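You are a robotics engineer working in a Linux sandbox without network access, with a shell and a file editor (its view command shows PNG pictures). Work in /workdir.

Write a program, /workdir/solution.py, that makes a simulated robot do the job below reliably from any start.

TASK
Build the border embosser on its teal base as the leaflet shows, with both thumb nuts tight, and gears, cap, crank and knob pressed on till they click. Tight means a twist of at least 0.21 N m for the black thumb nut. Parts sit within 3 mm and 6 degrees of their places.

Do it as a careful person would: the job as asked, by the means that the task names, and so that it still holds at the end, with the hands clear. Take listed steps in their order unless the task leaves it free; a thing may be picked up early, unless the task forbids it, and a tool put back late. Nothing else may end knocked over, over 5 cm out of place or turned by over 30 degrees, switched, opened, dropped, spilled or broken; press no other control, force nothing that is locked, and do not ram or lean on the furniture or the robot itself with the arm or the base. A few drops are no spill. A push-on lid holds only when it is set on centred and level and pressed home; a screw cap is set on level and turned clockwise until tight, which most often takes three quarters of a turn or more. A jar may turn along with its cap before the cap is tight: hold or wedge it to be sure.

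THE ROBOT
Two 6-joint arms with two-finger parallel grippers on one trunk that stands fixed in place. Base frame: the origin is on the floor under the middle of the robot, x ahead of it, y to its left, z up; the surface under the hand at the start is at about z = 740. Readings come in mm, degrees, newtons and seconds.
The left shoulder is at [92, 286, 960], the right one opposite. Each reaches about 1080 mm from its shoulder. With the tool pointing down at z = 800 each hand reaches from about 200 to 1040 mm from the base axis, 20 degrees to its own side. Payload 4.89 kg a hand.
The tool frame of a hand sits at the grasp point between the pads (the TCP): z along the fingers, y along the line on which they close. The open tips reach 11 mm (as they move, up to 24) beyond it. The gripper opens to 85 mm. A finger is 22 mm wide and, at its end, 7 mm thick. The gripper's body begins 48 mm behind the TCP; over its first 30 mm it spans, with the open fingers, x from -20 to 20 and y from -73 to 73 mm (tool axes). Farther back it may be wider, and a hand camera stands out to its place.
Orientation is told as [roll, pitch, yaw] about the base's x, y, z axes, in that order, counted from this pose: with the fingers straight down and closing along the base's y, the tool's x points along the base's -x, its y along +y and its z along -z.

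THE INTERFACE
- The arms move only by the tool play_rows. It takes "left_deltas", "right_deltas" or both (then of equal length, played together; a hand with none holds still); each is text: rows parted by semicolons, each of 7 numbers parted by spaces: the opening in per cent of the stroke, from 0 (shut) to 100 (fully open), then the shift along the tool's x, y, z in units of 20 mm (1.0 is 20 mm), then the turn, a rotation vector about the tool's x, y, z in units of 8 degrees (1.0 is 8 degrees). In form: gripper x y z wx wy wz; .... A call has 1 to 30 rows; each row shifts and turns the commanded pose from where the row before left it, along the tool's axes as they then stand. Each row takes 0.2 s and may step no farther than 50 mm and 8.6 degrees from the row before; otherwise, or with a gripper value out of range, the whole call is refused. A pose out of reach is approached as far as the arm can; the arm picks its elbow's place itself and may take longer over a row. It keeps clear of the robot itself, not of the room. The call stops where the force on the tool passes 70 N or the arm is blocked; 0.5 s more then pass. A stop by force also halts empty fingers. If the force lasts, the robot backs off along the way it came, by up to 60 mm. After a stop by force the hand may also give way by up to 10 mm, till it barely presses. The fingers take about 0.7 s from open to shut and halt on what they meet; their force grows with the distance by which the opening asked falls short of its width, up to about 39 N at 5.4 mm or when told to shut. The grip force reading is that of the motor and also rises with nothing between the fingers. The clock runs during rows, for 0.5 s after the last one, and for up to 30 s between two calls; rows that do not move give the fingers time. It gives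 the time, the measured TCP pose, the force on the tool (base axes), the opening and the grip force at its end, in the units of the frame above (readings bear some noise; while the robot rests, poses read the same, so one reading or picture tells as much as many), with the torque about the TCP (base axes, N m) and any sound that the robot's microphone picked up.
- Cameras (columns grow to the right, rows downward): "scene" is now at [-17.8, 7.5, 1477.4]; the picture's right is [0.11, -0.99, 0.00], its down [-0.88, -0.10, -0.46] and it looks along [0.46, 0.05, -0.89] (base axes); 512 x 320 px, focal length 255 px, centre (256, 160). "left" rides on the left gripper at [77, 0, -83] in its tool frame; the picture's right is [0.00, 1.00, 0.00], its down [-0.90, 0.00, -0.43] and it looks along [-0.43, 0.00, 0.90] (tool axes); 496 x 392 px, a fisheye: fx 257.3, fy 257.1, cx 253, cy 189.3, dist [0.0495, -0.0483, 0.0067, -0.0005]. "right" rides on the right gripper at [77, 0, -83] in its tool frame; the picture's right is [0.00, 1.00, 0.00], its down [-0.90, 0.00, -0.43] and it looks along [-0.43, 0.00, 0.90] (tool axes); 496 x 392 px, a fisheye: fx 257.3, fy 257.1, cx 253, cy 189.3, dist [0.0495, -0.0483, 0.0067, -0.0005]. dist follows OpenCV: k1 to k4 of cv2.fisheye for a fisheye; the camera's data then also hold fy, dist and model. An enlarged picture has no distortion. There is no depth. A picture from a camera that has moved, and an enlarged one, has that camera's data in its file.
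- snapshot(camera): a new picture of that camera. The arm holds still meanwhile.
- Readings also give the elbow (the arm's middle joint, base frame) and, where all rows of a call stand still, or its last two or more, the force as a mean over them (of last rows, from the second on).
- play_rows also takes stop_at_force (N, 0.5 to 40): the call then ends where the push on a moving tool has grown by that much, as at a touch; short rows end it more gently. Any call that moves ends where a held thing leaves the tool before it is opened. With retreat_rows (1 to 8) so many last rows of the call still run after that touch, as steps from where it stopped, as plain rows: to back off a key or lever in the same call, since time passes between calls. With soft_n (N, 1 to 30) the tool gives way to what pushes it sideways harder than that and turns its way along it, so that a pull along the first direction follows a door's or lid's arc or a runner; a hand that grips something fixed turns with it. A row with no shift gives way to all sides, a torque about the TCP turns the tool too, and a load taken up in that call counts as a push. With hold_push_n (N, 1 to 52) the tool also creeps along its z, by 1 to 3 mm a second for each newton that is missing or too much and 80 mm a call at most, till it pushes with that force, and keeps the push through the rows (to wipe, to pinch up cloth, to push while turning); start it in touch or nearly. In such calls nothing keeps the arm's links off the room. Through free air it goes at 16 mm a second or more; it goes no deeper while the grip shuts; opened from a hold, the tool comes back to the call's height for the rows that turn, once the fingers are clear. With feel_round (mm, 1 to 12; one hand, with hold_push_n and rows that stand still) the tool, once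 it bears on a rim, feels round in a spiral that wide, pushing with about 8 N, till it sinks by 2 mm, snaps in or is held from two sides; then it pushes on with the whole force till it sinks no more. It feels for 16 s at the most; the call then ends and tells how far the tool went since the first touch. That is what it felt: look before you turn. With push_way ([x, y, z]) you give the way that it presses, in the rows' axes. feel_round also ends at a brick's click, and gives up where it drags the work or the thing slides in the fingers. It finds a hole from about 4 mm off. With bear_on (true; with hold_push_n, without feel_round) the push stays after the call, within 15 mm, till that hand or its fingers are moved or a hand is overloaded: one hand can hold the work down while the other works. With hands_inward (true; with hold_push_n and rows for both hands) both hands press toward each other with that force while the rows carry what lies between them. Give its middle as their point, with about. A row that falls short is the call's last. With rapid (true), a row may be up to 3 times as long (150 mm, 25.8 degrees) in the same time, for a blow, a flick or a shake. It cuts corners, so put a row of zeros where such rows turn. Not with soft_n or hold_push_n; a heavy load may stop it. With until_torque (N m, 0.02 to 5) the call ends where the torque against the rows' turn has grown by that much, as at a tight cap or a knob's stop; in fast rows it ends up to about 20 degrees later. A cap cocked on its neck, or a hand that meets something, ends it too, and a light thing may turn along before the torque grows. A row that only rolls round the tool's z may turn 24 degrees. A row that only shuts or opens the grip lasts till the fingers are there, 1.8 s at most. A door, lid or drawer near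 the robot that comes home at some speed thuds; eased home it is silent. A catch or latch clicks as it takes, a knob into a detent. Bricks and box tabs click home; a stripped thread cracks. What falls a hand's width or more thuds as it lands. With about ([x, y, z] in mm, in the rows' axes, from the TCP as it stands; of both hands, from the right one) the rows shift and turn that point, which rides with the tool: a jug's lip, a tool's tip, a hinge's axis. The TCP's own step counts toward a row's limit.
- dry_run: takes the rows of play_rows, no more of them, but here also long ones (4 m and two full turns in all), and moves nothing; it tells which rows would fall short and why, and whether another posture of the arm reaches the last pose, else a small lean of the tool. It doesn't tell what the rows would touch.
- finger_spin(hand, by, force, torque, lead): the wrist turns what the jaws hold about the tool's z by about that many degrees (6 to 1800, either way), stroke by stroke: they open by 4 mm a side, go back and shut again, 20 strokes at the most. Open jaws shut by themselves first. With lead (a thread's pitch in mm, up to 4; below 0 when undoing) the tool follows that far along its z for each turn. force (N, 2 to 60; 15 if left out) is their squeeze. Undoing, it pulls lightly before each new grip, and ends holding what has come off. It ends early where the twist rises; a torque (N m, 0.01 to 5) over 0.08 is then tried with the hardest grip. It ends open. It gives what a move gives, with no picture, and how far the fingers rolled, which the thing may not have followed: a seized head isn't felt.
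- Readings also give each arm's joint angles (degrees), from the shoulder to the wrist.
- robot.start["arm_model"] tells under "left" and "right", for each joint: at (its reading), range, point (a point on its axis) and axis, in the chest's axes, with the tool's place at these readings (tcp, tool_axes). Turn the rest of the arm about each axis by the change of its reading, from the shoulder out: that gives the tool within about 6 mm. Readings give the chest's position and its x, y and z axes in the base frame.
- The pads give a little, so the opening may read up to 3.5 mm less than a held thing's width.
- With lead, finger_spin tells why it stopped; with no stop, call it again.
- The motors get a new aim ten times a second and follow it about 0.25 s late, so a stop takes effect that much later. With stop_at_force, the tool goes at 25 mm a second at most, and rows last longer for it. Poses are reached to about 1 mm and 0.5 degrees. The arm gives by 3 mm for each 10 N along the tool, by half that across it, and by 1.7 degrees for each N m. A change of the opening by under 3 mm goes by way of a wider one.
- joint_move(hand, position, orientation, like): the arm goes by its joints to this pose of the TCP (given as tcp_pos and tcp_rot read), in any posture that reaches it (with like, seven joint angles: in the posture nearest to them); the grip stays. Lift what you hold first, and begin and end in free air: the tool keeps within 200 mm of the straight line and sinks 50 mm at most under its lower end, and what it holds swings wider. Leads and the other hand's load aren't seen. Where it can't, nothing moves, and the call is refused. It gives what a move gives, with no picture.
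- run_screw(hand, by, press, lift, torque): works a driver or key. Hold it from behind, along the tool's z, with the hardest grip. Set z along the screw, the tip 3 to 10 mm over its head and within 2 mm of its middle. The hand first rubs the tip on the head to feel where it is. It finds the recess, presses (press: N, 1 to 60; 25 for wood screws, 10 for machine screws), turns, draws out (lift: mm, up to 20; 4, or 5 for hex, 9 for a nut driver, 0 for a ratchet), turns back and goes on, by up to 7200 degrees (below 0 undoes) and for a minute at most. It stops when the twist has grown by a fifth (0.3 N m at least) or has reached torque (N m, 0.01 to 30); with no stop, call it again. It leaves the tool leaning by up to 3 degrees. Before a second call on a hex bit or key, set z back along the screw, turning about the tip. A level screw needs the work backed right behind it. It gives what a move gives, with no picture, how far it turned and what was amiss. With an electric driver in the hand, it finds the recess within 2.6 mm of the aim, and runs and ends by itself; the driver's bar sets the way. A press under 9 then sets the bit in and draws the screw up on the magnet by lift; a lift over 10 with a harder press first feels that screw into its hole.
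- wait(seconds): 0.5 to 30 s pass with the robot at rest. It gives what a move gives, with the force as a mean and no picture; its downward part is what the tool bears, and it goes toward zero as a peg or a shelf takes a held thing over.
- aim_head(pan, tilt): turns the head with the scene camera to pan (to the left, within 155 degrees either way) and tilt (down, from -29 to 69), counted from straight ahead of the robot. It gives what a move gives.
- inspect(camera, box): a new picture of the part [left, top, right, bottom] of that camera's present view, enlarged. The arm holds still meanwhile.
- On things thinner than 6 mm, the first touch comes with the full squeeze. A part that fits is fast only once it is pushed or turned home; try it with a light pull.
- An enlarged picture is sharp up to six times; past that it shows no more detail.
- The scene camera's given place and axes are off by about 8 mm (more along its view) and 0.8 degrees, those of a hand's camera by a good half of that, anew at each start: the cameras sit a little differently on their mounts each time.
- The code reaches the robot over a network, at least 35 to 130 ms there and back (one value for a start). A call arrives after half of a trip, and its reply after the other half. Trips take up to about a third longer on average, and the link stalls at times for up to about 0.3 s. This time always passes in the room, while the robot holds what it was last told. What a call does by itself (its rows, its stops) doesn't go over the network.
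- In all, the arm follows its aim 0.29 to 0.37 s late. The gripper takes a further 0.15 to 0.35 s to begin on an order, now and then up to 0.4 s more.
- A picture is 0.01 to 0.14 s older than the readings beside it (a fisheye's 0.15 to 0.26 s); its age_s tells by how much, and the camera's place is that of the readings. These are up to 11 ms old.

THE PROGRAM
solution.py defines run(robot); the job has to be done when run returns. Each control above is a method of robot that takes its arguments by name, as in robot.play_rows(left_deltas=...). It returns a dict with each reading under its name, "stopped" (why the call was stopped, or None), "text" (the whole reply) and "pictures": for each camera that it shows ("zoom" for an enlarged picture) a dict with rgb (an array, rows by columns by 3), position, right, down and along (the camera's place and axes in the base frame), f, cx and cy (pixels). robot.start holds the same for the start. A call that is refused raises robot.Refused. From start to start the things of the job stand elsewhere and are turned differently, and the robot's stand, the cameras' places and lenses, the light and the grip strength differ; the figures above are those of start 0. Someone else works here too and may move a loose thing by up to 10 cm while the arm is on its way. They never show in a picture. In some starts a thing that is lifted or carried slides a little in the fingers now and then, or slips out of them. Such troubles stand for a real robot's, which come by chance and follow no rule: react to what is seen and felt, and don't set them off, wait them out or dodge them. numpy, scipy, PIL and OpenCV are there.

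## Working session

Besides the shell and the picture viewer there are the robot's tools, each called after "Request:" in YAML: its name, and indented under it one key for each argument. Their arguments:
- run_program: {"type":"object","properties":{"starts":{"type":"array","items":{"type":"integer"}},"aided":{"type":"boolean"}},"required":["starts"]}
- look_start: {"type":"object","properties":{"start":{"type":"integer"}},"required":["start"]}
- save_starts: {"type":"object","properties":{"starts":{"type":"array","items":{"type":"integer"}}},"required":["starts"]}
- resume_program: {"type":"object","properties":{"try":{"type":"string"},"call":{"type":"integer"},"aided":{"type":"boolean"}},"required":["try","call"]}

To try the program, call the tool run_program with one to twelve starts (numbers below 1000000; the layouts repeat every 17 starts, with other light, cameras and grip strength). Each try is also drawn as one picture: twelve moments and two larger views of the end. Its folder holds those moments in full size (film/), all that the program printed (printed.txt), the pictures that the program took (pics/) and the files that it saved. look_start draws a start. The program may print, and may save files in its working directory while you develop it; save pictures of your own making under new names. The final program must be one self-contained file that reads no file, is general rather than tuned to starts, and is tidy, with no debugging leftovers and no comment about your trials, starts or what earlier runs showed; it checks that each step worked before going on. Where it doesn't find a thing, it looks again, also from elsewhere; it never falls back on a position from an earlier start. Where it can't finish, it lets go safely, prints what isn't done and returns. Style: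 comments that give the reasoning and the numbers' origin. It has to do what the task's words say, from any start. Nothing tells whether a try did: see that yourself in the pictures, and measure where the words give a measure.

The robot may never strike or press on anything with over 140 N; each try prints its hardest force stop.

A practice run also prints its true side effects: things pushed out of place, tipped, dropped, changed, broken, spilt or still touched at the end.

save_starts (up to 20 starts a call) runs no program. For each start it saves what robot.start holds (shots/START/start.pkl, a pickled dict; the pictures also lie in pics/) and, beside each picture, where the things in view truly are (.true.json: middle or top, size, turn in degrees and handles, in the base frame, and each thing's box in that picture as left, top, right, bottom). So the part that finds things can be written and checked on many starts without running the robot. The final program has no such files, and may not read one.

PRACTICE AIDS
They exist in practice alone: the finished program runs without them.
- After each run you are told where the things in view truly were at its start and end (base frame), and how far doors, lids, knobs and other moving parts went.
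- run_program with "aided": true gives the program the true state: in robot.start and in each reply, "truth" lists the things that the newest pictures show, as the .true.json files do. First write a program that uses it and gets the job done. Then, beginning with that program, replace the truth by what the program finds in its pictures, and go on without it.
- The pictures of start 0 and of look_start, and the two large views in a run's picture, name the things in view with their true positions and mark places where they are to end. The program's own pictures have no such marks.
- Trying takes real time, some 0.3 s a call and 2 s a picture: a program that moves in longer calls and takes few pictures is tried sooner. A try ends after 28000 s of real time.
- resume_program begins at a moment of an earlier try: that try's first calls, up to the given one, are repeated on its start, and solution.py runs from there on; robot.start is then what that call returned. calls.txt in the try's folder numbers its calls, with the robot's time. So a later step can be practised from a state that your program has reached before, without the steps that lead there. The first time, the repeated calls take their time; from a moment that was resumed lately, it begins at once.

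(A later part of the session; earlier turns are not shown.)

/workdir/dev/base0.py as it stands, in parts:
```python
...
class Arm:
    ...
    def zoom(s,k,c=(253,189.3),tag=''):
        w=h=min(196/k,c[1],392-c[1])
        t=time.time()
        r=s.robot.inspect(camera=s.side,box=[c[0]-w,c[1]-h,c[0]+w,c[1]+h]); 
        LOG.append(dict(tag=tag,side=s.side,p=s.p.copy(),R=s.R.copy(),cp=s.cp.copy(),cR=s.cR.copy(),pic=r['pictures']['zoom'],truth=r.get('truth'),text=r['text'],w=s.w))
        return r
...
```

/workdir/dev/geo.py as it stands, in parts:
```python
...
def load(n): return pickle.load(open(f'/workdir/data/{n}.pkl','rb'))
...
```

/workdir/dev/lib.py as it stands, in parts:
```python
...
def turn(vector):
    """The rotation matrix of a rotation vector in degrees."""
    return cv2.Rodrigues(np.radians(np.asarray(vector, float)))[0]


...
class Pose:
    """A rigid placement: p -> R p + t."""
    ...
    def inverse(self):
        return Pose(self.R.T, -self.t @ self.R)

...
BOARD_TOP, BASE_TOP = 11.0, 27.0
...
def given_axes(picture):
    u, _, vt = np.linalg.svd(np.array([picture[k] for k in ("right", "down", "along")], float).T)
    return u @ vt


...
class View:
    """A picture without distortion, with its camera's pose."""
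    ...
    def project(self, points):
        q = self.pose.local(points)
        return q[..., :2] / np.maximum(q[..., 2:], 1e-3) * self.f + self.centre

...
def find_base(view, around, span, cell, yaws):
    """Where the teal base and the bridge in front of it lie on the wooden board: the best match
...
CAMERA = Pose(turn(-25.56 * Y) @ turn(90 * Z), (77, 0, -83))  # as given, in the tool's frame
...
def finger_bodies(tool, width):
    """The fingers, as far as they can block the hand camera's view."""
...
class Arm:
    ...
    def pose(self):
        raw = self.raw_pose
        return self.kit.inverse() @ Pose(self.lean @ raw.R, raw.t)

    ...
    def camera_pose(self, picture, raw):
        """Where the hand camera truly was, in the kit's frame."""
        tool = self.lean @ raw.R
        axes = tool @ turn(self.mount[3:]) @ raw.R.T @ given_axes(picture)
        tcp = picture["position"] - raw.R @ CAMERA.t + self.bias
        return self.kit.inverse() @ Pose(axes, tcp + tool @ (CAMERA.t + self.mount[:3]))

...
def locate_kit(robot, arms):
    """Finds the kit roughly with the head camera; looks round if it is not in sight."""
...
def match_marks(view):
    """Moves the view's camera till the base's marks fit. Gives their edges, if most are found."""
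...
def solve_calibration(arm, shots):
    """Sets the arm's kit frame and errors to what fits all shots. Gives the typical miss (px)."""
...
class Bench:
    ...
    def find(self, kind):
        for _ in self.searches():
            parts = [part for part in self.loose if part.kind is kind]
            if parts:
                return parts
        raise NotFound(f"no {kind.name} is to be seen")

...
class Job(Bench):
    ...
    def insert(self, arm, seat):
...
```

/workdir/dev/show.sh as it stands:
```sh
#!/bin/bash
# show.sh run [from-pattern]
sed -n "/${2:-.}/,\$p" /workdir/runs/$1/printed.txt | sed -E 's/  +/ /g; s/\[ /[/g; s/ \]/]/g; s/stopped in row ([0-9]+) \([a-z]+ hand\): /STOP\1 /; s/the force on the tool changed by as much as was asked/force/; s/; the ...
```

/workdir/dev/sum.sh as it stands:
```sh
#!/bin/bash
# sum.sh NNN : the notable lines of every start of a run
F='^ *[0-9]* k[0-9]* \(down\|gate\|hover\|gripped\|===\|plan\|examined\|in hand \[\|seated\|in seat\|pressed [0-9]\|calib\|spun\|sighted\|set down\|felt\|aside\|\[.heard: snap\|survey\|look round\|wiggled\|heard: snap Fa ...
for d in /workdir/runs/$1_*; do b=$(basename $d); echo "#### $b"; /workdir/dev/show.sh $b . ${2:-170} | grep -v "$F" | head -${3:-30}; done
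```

```bash
cd /workdir && dev/sum.sh 028 170 30
```

```text
#### 028_start124
 748 k33 in hand SLID [-0.6 0.04 2.27] 1.16 0.88 0.96 7.7
 2206 k110 in hand SLID [-2.13 0.27 4.28] 12.97 0.79 0.98 67.0
 2318 k121 crank off [-1.64 0. 0.29]
 2333 k121 FINAL thumb nut [-0.5 -0.4 1.9] 0.86 | thumb nut [-0.6 -0.1 -0.4] 0.81 | orange gear [-0.5 0.5 -0.5] 0.81 | yellow gear [-0.7 -1. -0.3] 0.76 | cap [-0.4 -1.3 -
The embosser is built.
#### 028_start125
 2208 k111 crank off [0.7 1.23 0.94]
 2218 k111 FINAL thumb nut [-0.9 -0.5 -0.1] 0.82 | thumb nut [-0.3 -0.3 -0.3] 0.83 | orange gear [-0.6 0.4 -0.3] 0.81 | yellow gear [0. -0.7 -0.6] 0.73 | cap [0.4 -1. -0.
The embosser is built.
#### 028_start126
near guide: the guide is no longer where it was
 739 k26 marks 202 215
 739 k26 base [0.45 -0.08 0.] -0.01
 743 k28 fallen []
 STOP 337 play_rows {} STOP8 the held thing left the tool (rebased)
brass roller: the left hand did not get there: STOP8 the held thing left the tool (rebased)
 912 k42 marks 179 196
 912 k42 base [0.27 -0.3 0.] -0.03
 916 k44 fallen []
 STOP 376 play_rows {} STOP16 the held thing left the tool (rebased)
brass roller: the left hand did not get there: STOP16 the held thing left the tool (rebased)
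 980 k48 marks 176 193
 980 k48 base [0.18 -0.19 0.] -0.02
 985 k50 fallen []
 1015 k52 in hand SLID [-2.83 -0.52 3.59] -0.36 0.86 0.77 7.6
 2418 k136 crank off [1.22 0.37 0.57]
 2433 k136 FINAL thumb nut [-0.5 -0.3 -1.1] 0.79 | thumb nut [-0.1 -0.1 -0.4] 0.77 | orange gear [-0.7 1. -0.8] 0.73 | yellow gear [-0.7 0.9 -1.3] 0.58 | cap [-0.1 0.5 -1
The embosser is built.
#### 028_start127
 538 k11 in hand hidden
 1003 k52 in hand SLID [-1.28 0.03 1.99] 0.07 0.9 0.82 18.0
 2200 k107 in hand SLID [-0.79 -0.5 3.72] -8.45 0.73 0.95 17.7
 2208 k108 in hand SLID [0.42 -0.32 -3.2] 7.66 0.77 0.96 17.7
 2278 k115 crank off [0.16 0.4 0.99]
 2289 k115 FINAL thumb nut [-1.1 -0.3 0.5] 0.80 | thumb nut [-0.8 0.2 0.1] 0.87 | orange gear [-0.7 0.7 -0.2] 0.81 | yellow gear [-0.3 0.1 0.2] 0.72 | cap [-0. -0. -0.3] 
The embosser is built.
#### 028_start128
Stopped: the left camera could not be calibrated on the base.
 33 k0 Traceback (most recent call last):
 File "solution.py", line 2748, in run
 step()
 ~~~~^^
 File "solution.py", line 2728, in work
 self.get_bearings()
 ~~~~~~~~~~~~~~~~~^^
 File "solution.py", line 2089, in get_bearings
 calibrate(arm)
 ~~~~~~~~~^^^^^
 File "solution.py", line 1628, in calibrate
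 raise Trouble(f"the {arm.side} camera could not be calibrated on the base")
<run_path>.Trouble: the left camera could not be calibrated on the base
Not done: left bush in the base, right bush in the base, far guide, near guide, brass roller, black roller, left spacer, right spacer, bridge, left bush in the bridge, ri
#### 028_start129
 501 k11 in hand hidden
 806 k38 in hand SLID [1.34 0.51 -2.25] 0.5 0.84 0.98 17.8
 STOP 526 play_rows {} STOP7 the held thing left the tool (rebased)
right bush in the bridge: the right hand did not get there: STOP7 the held thing left the tool (rebased)
 1200 k75 marks 125 126
 1200 k75 base [0.21 0.37 0.] 0.01
 1223 k78 fallen []
right bush in the bridge: no bush is to be seen
 1399 k85 marks 122 126
 1399 k85 base [0.47 0.18 0.] 0.02
 1418 k88 fallen []
right bush in the bridge: no bush is to be seen
Stopped: the right bush in the bridge could not be put in.
 1579 k95 Traceback (most recent call last):
 File "solution.py", line 2748, in run
 step()
 ~~~~^^
 File "solution.py", line 2733, in work
 self.see_through(seat)
 ~~~~~~~~~~~~~~~~^^^^^^
 File "solution.py", line 2725, in see_through
 raise Trouble(f"the {seat.name} could not be put in")
<run_path>.Trouble: the right bush in the bridge could not be put in
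Not done: right bush in the bridge, left thumb nut, right thumb nut, orange gear, yellow gear, cap, crank, knob.
#### 028_start132
 2124 k113 crank off [-1.15 0.69 0.74]
 2142 k113 FINAL thumb nut [-0.5 -0. -0.3] 0.85 | thumb nut [-0.6 0.4 1.7] 0.86 | orange gear [-0.7 0.4 -0.6] 0.77 | yellow gear [-0.4 -0.1 -0.3] 0.70 | cap [-0.3 0.4 -0.
The embosser is built.
#### 028_start133
 2203 k117 in hand SLID [3.51 0.02 1.23] 17.63 0.95 0.89 21.3
 2251 k124 crank off [1.67 1.56 0.97]
 2267 k124 FINAL thumb nut [-0.4 -0.8 0.4] 0.84 | thumb nut [-0.3 -0.6 0.5] 0.87 | orange gear [0.4 -0.5 0.3] 0.78 | yellow gear [0.3 -0.4 -0.1] 0.72 | cap [0.7 -0.2 0.1]
The embosser is built.
```

```bash
cd /workdir && python - <<'E'
import cv2,glob,numpy as np
fs=sorted(glob.glob('runs/028_start128/pics/*zoom.png'))
ims=[cv2.resize(cv2.imread(f),(400,400)) for f in fs]+[cv2.resize(cv2.imread('runs/028_start128/pics/000_scene.png'),(400,400))]
print([cv2.imread(f).shape for f in fs])
cv2.imwrite('tmp/s.png',np.vstack([np.hstack(ims[:4]),np.hstack(ims[4:8])]))
E
cat runs/028_start128/pics/005_zoom.json | head -c 900; dev/show.sh 028_start129 'step 10' 170 | head -30
```

```text
[(496, 496, 3), (496, 496, 3), (496, 496, 3), (496, 496, 3), (496, 496, 3), (496, 496, 3), (496, 496, 3)]
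{"position": [511.8, -20.9, 1146.3], "right": [-0.0016, 1.0, 0.0003], "down": [0.9831, 0.0016, 0.183], "along": [0.183, 0.0006, -0.9831], "f": 509.0, "cx": 246.4, "cy": 355.5, "age_s": 0.229} 1149 k71 === step 10 right bush in the bridge after call 503
 1163 k72 examined bush [-193.67 -271.76 8.51] 63 [('bush', array([-0.35, 0.13, 0.05]), 63, 0.92, 0.93)]
 1165 k72 plan right False 20.8 30 5.55 5 3.14
 1170 k72 hover [-0.8 -0.16 0.02] 0.9
 1174 k73 gripped 20.8 20.9 27.2 [0.34 0.96 -0.14] [-0.6 0.2 0.1]
 1177 k73 in hand [0.17 0.6 0.05] -0.08 0.94 0.85 20.9
 1177 k74 aside [-150.04 -380. 2.] 0.0
 STOP 526 play_rows {} STOP7 the held thing left the tool (rebased)
 1180 k74 heard: thud False
right bush in the bridge: the right hand did not get there: STOP7 the held thing left the tool (rebased)
 1180 k74 look round [-182.74 -311.02 99.24]
 1200 k75 marks 125 126
 1200 k75 base [0.21 0.37 0.] 0.01
 1207 k76 in seat [-0.32 0.12 8.55] 0.7 0.19 0.0 -71.3
 1223 k78 fallen []
right bush in the bridge: no bush is to be seen
 1381 k84 look round [-6.68 -174.23 272.04]
 1399 k85 marks 122 126
 1399 k85 base [0.47 0.18 0.] 0.02
 1406 k86 in seat [-0.52 0.12 8.29] 1.18 0.2 0.0 -70.86
 1418 k88 fallen []
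 1429 k89 examined crank [103.73 -307.82 17.94] 27 [('crank', array([0.15, -0.41, 0.89]), 27, 0.6, 0.99)]
right bush in the bridge: no bush is to be seen
Stopped: the right bush in the bridge could not be put in.
 1579 k95 Traceback (most recent call last):
 File "solution.py", line 2748, in run
 step()
 ~~~~^^
 File "solution.py", line 2733, in work
 self.see_through(seat)
```

View /workdir/tmp/s.png

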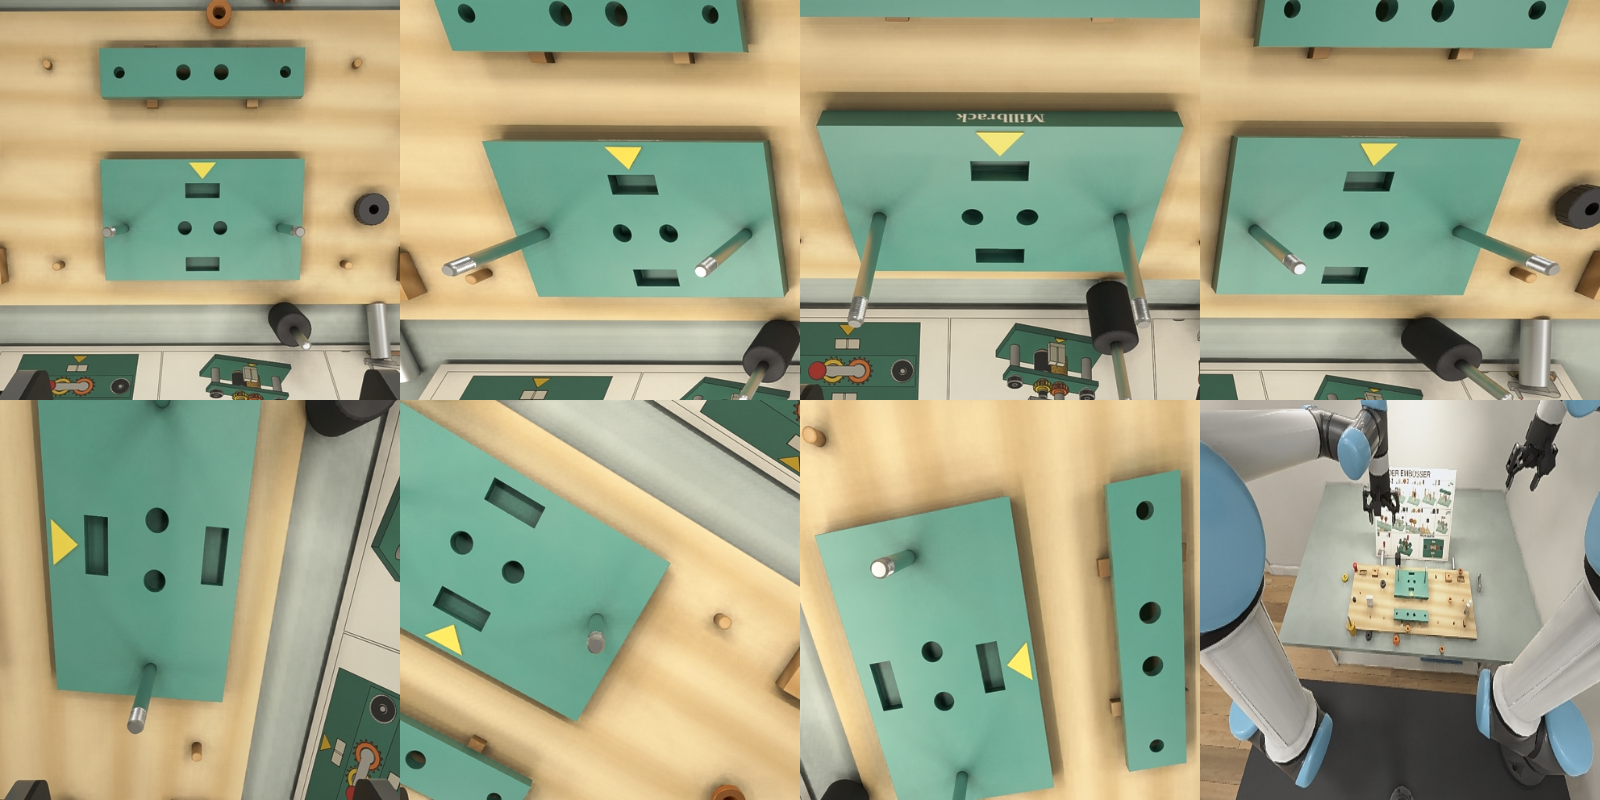

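Request:
save_starts:
  starts: [128]

```text
shots/128: start.pkl, pics/000_scene.true.json, pics/000_right.true.json, pics/000_left.true.json
```

```bash
cd /workdir && sed -n '/^def find_base/,/^def /p' src/30_fit.py | head -50; sed -n 1,112p src/20_view.py
```

```text
# ---------------------------------------------------------------------------------------------
# Pictures
# ---------------------------------------------------------------------------------------------

def given_axes(picture):
    u, _, vt = np.linalg.svd(np.array([picture[k] for k in ("right", "down", "along")], float).T)
    return u @ vt


# The ranges of log(red / green), log(green / blue) and log(brightness) that each material shows
# in light and shade, once the wooden board is scaled to WOOD. Steel mirrors what is round it.
# "Lit" is for faces that look up: white is then brighter than steel or the table, and bronze
# and brass may mirror the lamp and turn as pale as the wood.
WOOD = np.array([196, 167, 125])
COLOURS = {"bronze": ((0.3, 0.33, 3.0), (0.6, 0.75, 5.2)),
           "lit bronze": ((0.14, 0.28, 3.0), (0.6, 0.75, 5.6)),
           "orange": ((0.42, 0.45, 3.3), (0.7, 0.95, 5.2)),
           "yellow": ((0.08, 0.5, 3.3), (0.25, 1.4, 5.4)),
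           "brass": ((0.12, 0.5, 3.8), (0.36, 1.2, 5.4)),
           "lit brass": ((0.06, 0.28, 3.8), (0.36, 1.2, 5.6)),
           "red": ((0.55, -0.05, 3.3), (1.4, 0.3, 5.2)),
           "black": ((-0.05, -0.05, 2.0), (0.1, 0.12, 4.45)),
           "white": ((0.0, 0.03, 4.6), (0.1, 0.18, 5.8)),
           "lit white": ((0.0, 0.03, 5.18), (0.1, 0.18, 5.8)),
           "steel": ((-0.08, -0.03, 3.8), (0.2, 0.36, 5.8)),
           "teal": ((-0.7, 0.05, 3.5), (-0.25, 0.17, 5.3)),
           "wood": ((0.11, 0.2, 4.3), (0.2, 0.36, 5.5))}


def within(points, area, margin=0):
    x, y = points[..., 0], points[..., 1]
    return ((x > area[0] + margin) & (x < area[1] - margin)
            & (y > area[2] + margin) & (y < area[3] - margin))


def ground(points):
    """The height of the table, the board or the base under each point."""
    return np.where(within(points, BASE), BASE_TOP, np.where(within(points, BOARD), BOARD_TOP, 0))


class View:
    """A picture without distortion, with its camera's pose."""

    def __init__(self, picture, pose, gain=1.0, blockers=()):
        self.rgb = np.ascontiguousarray(picture["rgb"])
        self.pose, self.f, self.gain = pose, picture["f"], gain
        self.centre = np.array([picture["cx"], picture["cy"]], float)
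        self.size = np.array(self.rgb.shape[1::-1])
        self.blockers = list(blockers)
        self.tone = cv2.GaussianBlur((self.rgb * gain).astype(np.float32), (0, 0), 0.7)
        self.evidence = {}

    @property
    def eye(self):
        return self.pose.t

    def project(self, points):
        q = self.pose.local(points)
        return q[..., :2] / np.maximum(q[..., 2:], 1e-3) * self.f + self.centre

    def rays(self, pixels):
        flat = (np.asarray(pixels, float) - self.centre) / self.f
        return np.concatenate([flat, np.ones_like(flat[..., :1])], -1) @ self.pose.R.T

    def on_level(self, pixels, z):
        rays = self.rays(pixels)
        return self.eye + rays * (z - self.eye[2]) / np.minimum(rays[..., 2:], -1e-6)

    def inside(self, pixels, margin=2):
        return ((pixels >= margin) & (pixels <= self.size - 1 - margin)).all(-1)

    def pixel_size(self, point):
        return self.pose.local(point)[2] / self.f

    def sample(self, image, pixels):
        pixels = pixels.astype(np.float32)
        return cv2.remap(image, pixels[..., 0], pixels[..., 1], cv2.INTER_LINEAR)

    def grid(self, step=1):
        return np.stack(np.meshgrid(*(np.arange(0, n, step) for n in self.size)), -1)

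    @cached_property
    def hues(self):
        """Each second pixel's colour, in the terms of COLOURS."""
        r, g, b = np.moveaxis(np.log(self.tone[::2, ::2] + 10), -1, 0)
        # An overexposed channel is taken to be at least as bright as it would be on white.
        g = np.where(self.rgb[::2, ::2, 1] > 250, np.maximum(g, b + 0.08), g)
        r = np.where(self.rgb[::2, ::2, 0] > 250, np.maximum(r, g + 0.04), r)
        glaring = self.rgb[::2, ::2].min(-1) > 250
        return np.stack([r - g, g - b, (r + g + b) / 3 + 0.25 * glaring], -1)

    def fits(self, lo, hi, softness=(0.04, 0.05, 0.12)):
        """How well each second pixel fits a range of colours, from 0 to 1."""
        return np.exp(-0.5 * (((self.hues - np.clip(self.hues, lo, hi)) / softness) ** 2).sum(-1))

    @cached_property
    def over_table(self):
        """Which of every second pixel show the table or what is on it, not the leaflet."""
        spots = self.on_level(self.grid(2), 0)
        return within(spots, TABLE, 2) & ~LEAFLET.hides(
            self.eye, spots.reshape(-1, 3), -4).reshape(spots.shape[:2])

    @cached_property
    def bare(self):
        """How well each second pixel fits what would be seen there without the loose parts."""
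        on_base, on_board = (self.on_level(self.grid(2), z) for z in (BASE_TOP, BOARD_TOP))
        bare = [self.fits(*COLOURS["teal"]) * within(on_base, BASE, -12),
                self.fits(*COLOURS["wood"]) * within(on_board, BOARD, -8), ~self.over_table]
        table = self.over_table & ~within(on_board, BOARD, 1)
        if table.sum() > 300:
            # The table has whatever colour most of it shows here, or is darker in the shade.
            usual = np.median(self.hues[table], 0)
```

```bash
cd /workdir && sed -n '/^def find_base/,/^$/p' src/20_view.py; cat > dev/t70.py <<'E'
import sys,json,glob; sys.path.insert(0,'/workdir/dev')
from lib import *
import lib
run,st=sys.argv[1],sys.argv[2]
class R:
    start=pickle.load(open(f'/workdir/shots/{st}/start.pkl','rb'))
job=Job(R); locate_kit(R,job.arms); arm=job.arms[0]
print('kit',arm.kit.t,arm.kit.yaw)
middle=np.array([-6,0,BASE_TOP]); shots=[]
for f in sorted(glob.glob(f'/workdir/runs/{run}_start{st}/pics/*zoom.json'))[:7]:
    p=json.load(open(f)); p['rgb']=cv2.imread(f[:-4]+'png')[...,::-1]; p['position']=np.array(p['position'])
    Rr=given_axes(p)@CAMERA.R.T; raw=Pose(Rr,p['position']-Rr@CAMERA.t)
    view=View(p,arm.camera_pose(p,raw),1.0,finger_bodies(arm.kit.inverse()@raw,85)); view.picture,view.raw=p,raw
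    if not shots:
        shift,match=find_base(view,middle,200,2,range(-6,7,2)); print('find_base',shift.t,shift.yaw,match)
        if match<0.4: continue
        view.pose=shift.inverse()@view.pose
    t0=view.pose.t.copy()
    e=match_marks(view); print(f[-13:],e and len(e[0]),view.pose.t-t0)
    if e:
        shots.append((view,e)); print('  miss',solve_calibration(arm,shots),arm.kit.t,arm.kit.yaw,arm.mount)
E
python dev/t70.py 028 128
```

```text
def find_base(view, around, span, cell, yaws):
    """Where the teal base and the bridge in front of it lie on the wooden board: the best match
    of their plan with the picture laid flat. Gives the kit's pose and the match (0 to 1)."""
    steps = np.arange(-span, span + 1, cell)
    flat = around + steps[:, None, None] * X + steps[None, :, None] * Y
    rgb = view.sample(view.rgb, view.project(flat)).astype(np.float32) + 1
    # Green against red is +0.35 on the teal, -0.15 on wood, about 0 on the table and on paper.
    teal = np.clip(np.log(rgb[..., 1] / rgb[..., 0]), -0.15, 0.3)
    steps = np.arange(-165, 166, cell)
    cells = steps[:, None, None] * X + steps[None, :, None] * Y
    best = (-1, None)
    for yaw in yaws:
        x, y, _ = np.moveaxis(cells @ turn(yaw * Z) + 45 * -X, -1, 0)
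        plan = ((x > BASE[0]) & (x < BASE[1]) & (abs(y) < BASE[3])
                | (abs(x - BRIDGE_START.t[0]) < 19) & (abs(y) < 86))
        near = (x > -165) & (x < 68) & (abs(y) < 115)
        pattern = np.where(near, plan - plan[near].mean(), 0).astype(np.float32)
        match = cv2.filter2D(teal, -1, pattern, borderType=cv2.BORDER_CONSTANT)
        match /= 0.45 * pattern[plan].sum()
        at = np.unravel_index(match.argmax(), match.shape)
        if match[at] > best[0]:
            R = turn(yaw * Z)
            best = (match[at], Pose(R, flat[at] + R @ (45 * X) - BASE_TOP * Z))
    return best[1], best[0]

kit [525. -20. 740.] 0.0
find_base [3. 4. 0.] 0.0 0.9025164
005_zoom.json 162 [ 1.04  1.71 -4.17]
  miss 0.09158479176349255 [526.89 -17.78 743.15] 0.2817615679641917 [-0.06 -0.14  1.02 -0.    0.01  0.01]
009_zoom.json 161 [-1.31  0.13 -1.15]
  miss 0.11910603864524956 [527.19 -17.35 743.53] 0.37162506566772574 [ 0.29 -0.04  0.8  -0.02 -0.07 -0.07]
012_zoom.json 158 [ 2.45 -0.66  0.43]
  miss 0.11662740094544416 [526.66 -17.14 740.  ] 0.10932245969141889 [-0.11 -0.01  4.38 -0.06 -0.07  0.03]
016_zoom.json 160 [-1.02 -0.46 -1.02]
  miss 0.27141179016529504 [524.24 -53.58 739.  ] -0.12846678096848602 [  3.79 -35.95   6.05  -0.02  -0.38   0.21]
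019_zoom.json None [  8.6  -18.32  18.69]
023_zoom.json None [ 9.08 25.41 -8.69]
028_zoom.json None [-39.88 -13.05 -24.39]
```

```bash
cd /workdir && cat > dev/t71.py <<'E'
import sys,json,glob,os; sys.path.insert(0,'/workdir/dev')
from lib import *
import lib
S=pickle.load(open('/workdir/shots/128/start.pkl','rb'))
def load(f):
    p=json.load(open(f)); p['rgb']=cv2.imread(f[:-4]+'png')[...,::-1]; p['position']=np.array(p['position']); return p
def new(arm, shots):
    arm.bias = np.mean([v.raw.t + v.raw.R @ CAMERA.t - v.picture["position"] for v, _ in shots], 0)
    prior = np.r_[arm.kit.t, arm.kit.yaw, np.zeros(9)]
    spread = np.array([20, 20, 10, 3, 0.15, 0.15, 0.15, 5, 5, 6, 0.5, 0.5, 0.5])
    def misses(x):
        arm.kit, arm.lean, arm.mount = Pose(turn(x[3] * Z), x[:3]), turn(x[4:7]), x[7:]
        for view, _ in shots:
            view.pose = arm.camera_pose(view.picture, view.raw)
        return np.concatenate([((view.project(points) - found) * normals).sum(1) for view, (points, found, normals) in shots])
    def errors(x):
        return np.r_[(x - prior) / spread, 0.5 * np.arcsinh(misses(x))]
    m=misses(least_squares(errors, prior, x_scale=spread).x)
    k=np.cumsum([len(e[0]) for _,e in shots])[:-1]
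    arm.per=[np.median(abs(q)) for q in np.split(m,k)]
    return np.median(abs(m))
for d in sorted(sum([glob.glob(f'/workdir/runs/{a}*') for a in sys.argv[1:]],[])):
  for name,solve in (('old',solve_calibration),('new',new)):
    class R: start=dict(S,pictures=dict(S['pictures'],scene=load(d+'/pics/000_scene.json')))
    job=Job(R); locate_kit(R,job.arms); arm=job.arms[0]; arm.per=[]
    middle=np.array([-6,0,BASE_TOP]); shots=[]; worst=0
    for f in sorted(glob.glob(d+'/pics/*zoom.json'))[:7]:
        p=load(f)
        Rr=given_axes(p)@CAMERA.R.T; raw=Pose(Rr,p['position']-Rr@CAMERA.t)
        view=View(p,arm.camera_pose(p,raw),1.0,finger_bodies(arm.kit.inverse()@raw,85)); view.picture,view.raw=p,raw
        if not shots:
            shift,match=find_base(view,middle,200,2,range(-6,7,2))
            if match<0.4: continue
            view.pose=shift.inverse()@view.pose
        e=match_marks(view)
        if e:
            shots.append((view,e)); miss=solve(arm,shots); worst=max(worst,abs(arm.mount[:3]).max())
    print(os.path.basename(d),name,len(shots),'%.2f'%miss,'worst %.1f'%worst,arm.kit.t.round(1),round(arm.kit.yaw,2),arm.mount.round(1),np.array(arm.per),flush=True)
E
export OMP_NUM_THREADS=1; python dev/t71.py 028 > tmp/a.txt & python dev/t71.py 027 > tmp/b.txt; wait; cat tmp/a.txt tmp/b.txt | sed 's/  */ /g'; grep -h calibrated runs/02[3478]*/printed.txt | awk '{print $4,$5,$6}' | sort | uniq -c | sort -k4 -n | tail -12
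```

```text
028_start124 old 7 0.17 worst 7.0 [426.7 -19.4 739.9] 0.03 [-6.4 0.1 5.9 -0.2 0.3 -0.3] []
028_start124 new 7 0.17 worst 6.6 [426.6 -19.4 739.9] 0.03 [-6.3 0.1 6. -0.2 0.3 -0.2] [0.14 0.15 0.15 0.21 0.18 0.18 0.25]
028_start125 old 7 0.18 worst 4.9 [477.7 -69.1 740.2] 0.01 [-2.5 -2.5 4.1 0. 0. -0.2] []
028_start125 new 7 0.18 worst 4.8 [477.5 -69.1 740.1] 0.02 [-2.3 -2.6 4.3 0. -0. -0.2] [0.23 0.2 0.18 0.17 0.2 0.14 0.17]
028_start126 old 7 0.23 worst 4.2 [476.7 30.3 741.3] -0.01 [-2.8 3.8 1. 0.5 0.2 0.3] []
028_start126 new 7 0.23 worst 4.1 [476.6 30.3 741.3] -0.01 [-2.7 3.7 1. 0.5 0.2 0.3] [0.34 0.21 0.28 0.22 0.18 0.17 0.25]
028_start127 old 7 0.18 worst 5.6 [527.8 80.1 741. ] -0.03 [-3.5 -2. 4.2 -0.4 0.2 0.3] []
028_start127 new 7 0.18 worst 5.5 [527.8 80.1 741. ] -0.03 [-3.4 -1.9 4.2 -0.4 0.2 0.3] [0.18 0.15 0.19 0.11 0.18 0.21 0.26]
028_start128 old 4 0.27 worst 36.0 [524.2 -53.6 739. ] -0.13 [ 3.8 -36. 6.1 -0. -0.4 0.2] []
028_start128 new 7 0.30 worst 6.6 [526.8 -19.4 740.3] -0.13 [ 0.5 -2.2 4.6 -0.1 -0.3 0.3] [0.79 0.34 0.25 0.42 0.19 0.21 0.22]
028_start129 old 7 0.19 worst 9.1 [777.9 31.3 740.3] 0.09 [-2. 0.4 8.1 0.5 -0.2 -0.1] []
028_start129 new 7 0.18 worst 8.8 [777.8 31.3 740.3] 0.08 [-2. 0.3 8.1 0.5 -0.2 -0.1] [0.17 0.24 0.26 0.16 0.19 0.15 0.12]
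028_start132 old 7 0.14 worst 5.6 [427.1 -20.6 740.7] 0.03 [-4.8 -1.8 4.9 0.2 0.1 -0.5] []
028_start132 new 7 0.15 worst 5.6 [426.9 -20.6 740.7] 0.03 [-4.7 -1.9 5. 0.2 0.1 -0.5] [0.17 0.15 0.18 0.1 0.13 0.13 0.18]
028_start133 old 7 0.16 worst 3.6 [527.5 -20.5 740.1] 0.01 [ 1.4 -0.4 -3.6 -0.3 -0. 0. ] []
028_start133 new 7 0.15 worst 3.7 [527.5 -20.5 740.1] 0.01 [ 1.4 -0.4 -3.7 -0.3 -0. 0. ] [0.15 0.17 0.13 0.14 0.13 0.17 0.21]
027_start117 old 7 0.17 worst 6.6 [426.6 79.9 740.5] 0.04 [ 3. -6.6 3.1 0.3 -0.2 -0.4] []
027_start117 new 7 0.18 worst 6.6 [426.6 79.9 740.5] 0.04 [ 3. -6.6 3.1 0.3 -0.1 -0.4] [0.19 0.18 0.14 0.18 0.15 0.19 0.18]
027_start118 old 7 0.13 worst 2.2 [477.5 -21.2 740.6] 0.01 [-2.2 0. 1.1 0.3 -0.6 -0.2] []
027_start118 new 7 0.12 worst 2.3 [477.6 -21.3 740.7] 0.01 [-2.3 0. 1. 0.3 -0.6 -0.2] [0.09 0.13 0.08 0.16 0.11 0.14 0.21]
027_start120 old 7 0.14 worst 5.2 [527.5 -21.1 740.6] 0.04 [ 1.1 -0.4 -5.2 -0.3 -0.2 -0.4] []
027_start120 new 7 0.14 worst 5.2 [527.4 -21.1 740.5] 0.04 [ 1.3 -0.5 -5.2 -0.3 -0.3 -0.4] [0.17 0.21 0.12 0.12 0.12 0.12 0.16]
027_start121 old 7 0.19 worst 9.2 [527.4 -20.9 740.8] -0.0 [ 8.2 -1.7 -4.4 -0.3 -0.2 -0.3] []
027_start121 new 7 0.19 worst 8.8 [527.3 -20.9 740.8] -0.0 [ 8.2 -1.7 -4.4 -0.3 -0.2 -0.3] [0.2 0.26 0.2 0.18 0.15 0.19 0.19]
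027_start122 old 7 0.20 worst 3.6 [476.8 80. 740.3] -0.03 [ 2.9 0.1 1.8 -0.2 0.3 -0. ] []
027_start122 new 7 0.20 worst 3.5 [476.7 80. 740.3] -0.03 [ 3. 0.1 1.8 -0.2 0.3 -0. ] [0.13 0.19 0.23 0.2 0.21 0.22 0.24]
027_start123 old 7 0.21 worst 10.0 [726.3 -20.2 740. ] 0.01 [ -0.7 0.4 -10. -0.2 -0.2 0. ] []
027_start123 new 7 0.21 worst 9.9 [726.3 -20.1 740. ] 0.01 [-0.6 0.4 -9.9 -0.2 -0.2 0. ] [0.2 0.24 0.22 0.18 0.2 0.2 0.2 ]
027_start130 old 7 0.16 worst 11.0 [428. -69.9 740.4] 0.04 [-4.7 -1.1 10.1 -0.2 0.5 0.1] []
027_start130 new 7 0.16 worst 11.0 [428. -69.9 740.4] 0.04 [-4.7 -1.1 10.1 -0.2 0.5 0.1] [0.2 0.11 0.26 0.12 0.13 0.16 0.16]
027_start131 old 7 0.12 worst 3.6 [426.4 80.9 740.9] -0.01 [ 1.4 0.2 -3.6 -0.5 0.1 -0.3] []
027_start131 new 7 0.12 worst 3.6 [426.3 80.9 740.9] -0.01 [ 1.5 0.2 -3.6 -0.5 0.1 -0.3] [0.08 0.2 0.16 0.09 0.13 0.13 0.12]
      5 right 7 0.17
      3 right 7 0.18
      9 left 7 0.18
      2 left 7 0.19
      7 right 7 0.19
      1 right 7 0.2
      3 left 7 0.2
      1 left 7 0.21
      2 right 7 0.21
      1 left 7 0.23
      1 right 7 0.24
      1 right 7 0.3
```

```bash
cd /workdir && python - <<'E'
import glob,re
for d in sorted(glob.glob('runs/0[12]*')):
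    try: L=[re.sub(r'\s+',' ',l).replace('[ ','[') for l in open(d+'/printed.txt')]
    except: continue
    for i,l in enumerate(L):
        if ('left the tool' in l or 'has left the grip' in l) and not l.strip().startswith('STOP') and ' down ' not in l:
            lr=next((x for x in L[i:i+6] if 'look round' in x),'')
            ex=next((x for x in L[i:i+25] if 'examined' in x or 'retrieve' in x or 'no ' in x and 'to be seen' in x),'')
            prev=next((x for x in L[max(0,i-14):i][::-1] if ' plan ' in x),'')
            print(d[5:],l.split(':')[0][:22],'|','direct' if 'True' in prev else 'aside','|',lr[lr.find('['):].strip(),'|',ex[ex.find('examined')+9:][:48] if 'examined' in ex else ex[:60])
E
```

```text
018_start58 right bush in the base | direct | [-57.1 -292.93 165.62] | bush [-225.57 5.98 7.5 ] 0 [('bush', array([-0.2
019_start54 right bush in the base | direct | [-0.29 -18.6 96.62] | bush [-126.55 -295.17 18.52] 0 [('bush', array([
019_start54 right bush in the base | aside |  | 
019_start65 crank | aside | [0.47 18.23 167.03] | crank [86.51 93.63 11.09] 85 [('crank', array([-
019_start67 crank | aside | [-113.18 -230.23 57.85] | crank [-139.87 -237.82 18.7 ] 90 [('crank', arra
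019_start67 crank | aside | [-110.28 -229.83 58.35] | crank [-140.41 -236.58 18.58] 90 [('crank', arra
019_start67 crank | aside | [-110.88 -232.43 57.45] | crank [-138.88 -236.7 18.61] 90 [('crank', array
019_start67 crank | aside | [-108.98 -232.63 56.05] | crank [-138.25 -237.55 18.61] 90 [('crank', arra
019_start67 crank | aside | [-107.18 -234.72 58.85] | crank [-136.04 -242.65 18.6 ] 90 [('crank', arra
022_start100 left bush in the base | direct | [1.3 17.23 88.01] | bush [-1.8 15.31 30.68] 29 [('bush', array([0.04
022_start100 right spacer | direct | [-0.05 -70.85 172.75] |  897 k61 retrieve (True, np.float64(1.6962182737427478)) 
022_start100 left bush in the bridg | direct | [46.6 18.22 197.11] | bush [81.69 37.33 8.61] 9 [('bush', array([24.55
022_start100 right bush in the brid | direct | [62.69 5.32 187.71] | bush [104.17 0.01 8.56] 63 [('bush', array([0.26
022_start100 right bush in the brid | direct | [11.52 -20.97 180.75] | bush [89.43 -136.92 8.49] 63 [('bush', array([-0
022_start100 cap | direct | [1.63 -15.35 203.45] | Stopped: no cap is to be seen. 
022_start82 right bush in the base | direct | [-0.49 -16.02 88.73] |  348 k12 retrieve (True, np.float64(2.62956190879032)) 
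022_start82 near guide | direct | [-33.46 36.4 101.53] | guide [-50.63 46.93 51.34] 0 [('guide', array([-
022_start82 right bush in the brid | direct | [-0.85 -16.77 178.71] |  1090 k90 retrieve (True, np.float64(4.714830155858888)) 
022_start82 right thumb nut | direct | [0.27 -70.17 182.01] |  1476 k109 retrieve (True, np.float64(1.3877248258468995)) 
022_start82 orange gear | direct | [2.84 9.04 212.11] | orange gear [94.18 -119.08 17.19] 90 [('orange g
022_start86 left spacer | direct | [-1.73 69.59 167.72] |  652 k42 retrieve (True, np.float64(1.7100811306922368)) 
022_start86 right spacer | direct | [1.5 -73.11 164.52] | spacer [0.98 -149.85 19.87] 90 [('spacer', array
022_start86 cap | direct | [-0.27 -17.81 183.52] |  1881 k111 retrieve (True, np.float64(2.4558102613539363)) 
022_start86 crank | direct | [2.55 0.78 210.54] | crank [110.68 -5.05 20.95] 8 [('crank', array([-
022_start86 knob | direct | [13.12 -31.02 223.92] | knob [101.26 -25.58 10.05] 86 [('knob', array([0
022_start89 left spacer | direct | [-3.25 88.09 171.74] | spacer [-0.64 87.19 53. ] 0 [('spacer', array([-
022_start89 right spacer | direct | [1.74 -68.97 167.45] |  759 k53 retrieve (True, np.float64(1.7023220424135075)) 
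022_start89 left bush in the bridg | direct | [27.49 9.45 191.15] | bush [-83.85 334.01 7.43] 0 [('bush', array([0.0
022_start89 right bush in the brid | direct | [-0.24 -15.41 180.34] |  1184 k93 retrieve (True, np.float64(3.2794217761349116)) 
022_start89 knob | direct | [16.24 -31.82 222.34] | knob [88.02 -151.66 11.6 ] 87 [('knob', array([0
022_start94 left bush in the base | direct | [1.13 15.4 80.28] | bush [0.74 20.32 34.5 ] 180 [('bush', array([-0.
022_start94 near guide | direct | [-27.6 1.02 97.77] | guide [-33.35 -19.98 41.93] 90 [('guide', array(
022_start98 right bush in the base | direct | [-0.17 -16.25 83.46] |  336 k12 retrieve (True, np.float64(2.5777486688849827)) 
022_start98 far guide | direct | [33.9 0.23 94.4 ] |  508 k25 retrieve (True, np.float64(1.0189771525228644)) 
022_start98 right bush in the brid | direct | [13.19 -9.46 179.2 ] | bush [93.33 -10.32 8.23] 173 [] 
023_start104 right spacer | aside | [35.75 -412.03 73.76] | spacer [80.05 -440.07 8.78] 90 [('spacer', array
023_start105 right bush in the brid | aside | [-206.24 194.7 51.38] | bush [-196.03 201.2 10.35] 90 [('bush', array([-
023_start109 black roller | direct | [-111.78 -116.91 140.04] | black roller [-163.34 -192.16 26.52] 90 [('black
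023_start109 right spacer | direct | [-1.01 -69.73 167.34] | spacer [-13.86 -138.86 19.8 ] 90 [('spacer', arr
023_start109 yellow gear | direct | [-144.62 229.17 144.14] | yellow gear [-156.82 251.57 19.02] 0 [('yellow g
024_start111 bridge | direct | [-129.82 -1.41 71.24] | bridge [-130.58 -0.2 23.58] 3 [('bridge', array(
027_start120 left thumb nut | aside | [0.27 70.5 154.65] |  1678 k80 retrieve (True, np.float64(1.4062801283338917)) 
027_start122 right bush in the base | direct | [16.51 54.09 165.55] | bush [-126.72 -295.16 18.57] 0 [('bush', array([
027_start122 left bush in the bridg | aside | [-79.24 385.35 73.65] | bush [44.48 522.03 7.5 ] 180 [('bush', array([-0
027_start130 yellow gear | direct | [-9.37 6.26 210.72] | yellow gear [-40.39 108.81 18.94] 0 [('yellow ge
028_start126 brass roller | direct | [9.23 74.02 269.03] | brass roller [-130.68 190.41 26.47] 90 [('brass 
028_start126 brass roller | direct | [-97.68 103.6 209.73] | brass roller [-122.45 129.91 26.51] 90 [('brass 
028_start129 right bush in the brid | aside | [-182.74 -311.02 99.24] | right bush in the bridge: no bush is to be seen 
```

```bash
cd /workdir; grep -l "floor" runs/*/* 2>/dev/null | head; ls runs/028_start129; sed -n '515,530p' runs/028_start129/calls.txt
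```

```text
calls.txt
film
film.png
k001_update.pkl
k002_update.pkl
k003_hover.pkl
k004_hand.pkl
k005_hand.pkl
k006_hand.pkl
k007_seat.pkl
k008_update.pkl
k009_hover.pkl
k010_hand.pkl
k011_hand.pkl
k012_seat.pkl
k013_update.pkl
k014_hover.pkl
k015_hand.pkl
k016_hand.pkl
k017_hand.pkl
k018_seat.pkl
k019_update.pkl
k020_hover.pkl
k021_hand.pkl
k022_hand.pkl
k023_hand.pkl
k024_seat.pkl
k025_update.pkl
k026_hover.pkl
k027_hand.pkl
k028_hand.pkl
k029_hand.pkl
k030_seat.pkl
k031_update.pkl
k032_hover.pkl
k033_hand.pkl
k034_hand.pkl
k035_hand.pkl
k036_seat.pkl
k037_update.pkl
k038_hover.pkl
k039_hand.pkl
k040_hand.pkl
k041_update.pkl
k042_hover.pkl
k043_hand.pkl
k044_hand.pkl
k045_hand.pkl
k046_seat.pkl
k047_update.pkl
k048_hover.pkl
k049_hand.pkl
k050_hand.pkl
k051_update.pkl
k052_hover.pkl
k053_hand.pkl
k054_hand.pkl
k055_hand.pkl
k056_seat.pkl
k057_update.pkl
k058_hover.pkl
k059_hand.pkl
k060_sight.pkl
k061_sight.pkl
k062_hand.pkl
k063_hand.pkl
k064_seat.pkl
k065_update.pkl
k066_hover.pkl
k067_hand.pkl
k068_sight.pkl
k069_hand.pkl
k070_hand.pkl
k071_seat.pkl
k072_update.pkl
k073_hover.pkl
k074_hand.pkl
k075_update.pkl
k076_base.pkl
k077_seat.pkl
k078_aloft.pkl
k079_update.pkl
k080_update.pkl
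k081_update.pkl
k082_update.pkl
k083_update.pkl
k084_update.pkl
k085_update.pkl
k086_base.pkl
k087_seat.pkl
k088_aloft.pkl
k089_update.pkl
k090_update.pkl
k091_update.pkl
k092_update.pkl
k093_update.pkl
k094_update.pkl
k095_update.pkl
pics
printed.txt
solution.py
state0.pkl
state1.pkl
state10.pkl
state2.pkl
state3.pkl
state4.pkl
state5.pkl
state6.pkl
state7.pkl
state8.pkl
state9.pkl
515 835.2 s play_rows
516 835.3 s dry_run
517 837.9 s play_rows
518 838.0 s inspect
519 841.4 s play_rows
520 843.3 s play_rows
521 844.6 s play_rows
522 845.5 s play_rows
523 847.5 s play_rows
524 847.5 s inspect
525 848.8 s dry_run
526 850.8 s play_rows
527 850.9 s dry_run
528 853.4 s play_rows
529 855.2 s play_rows
530 856.1 s play_rows
```

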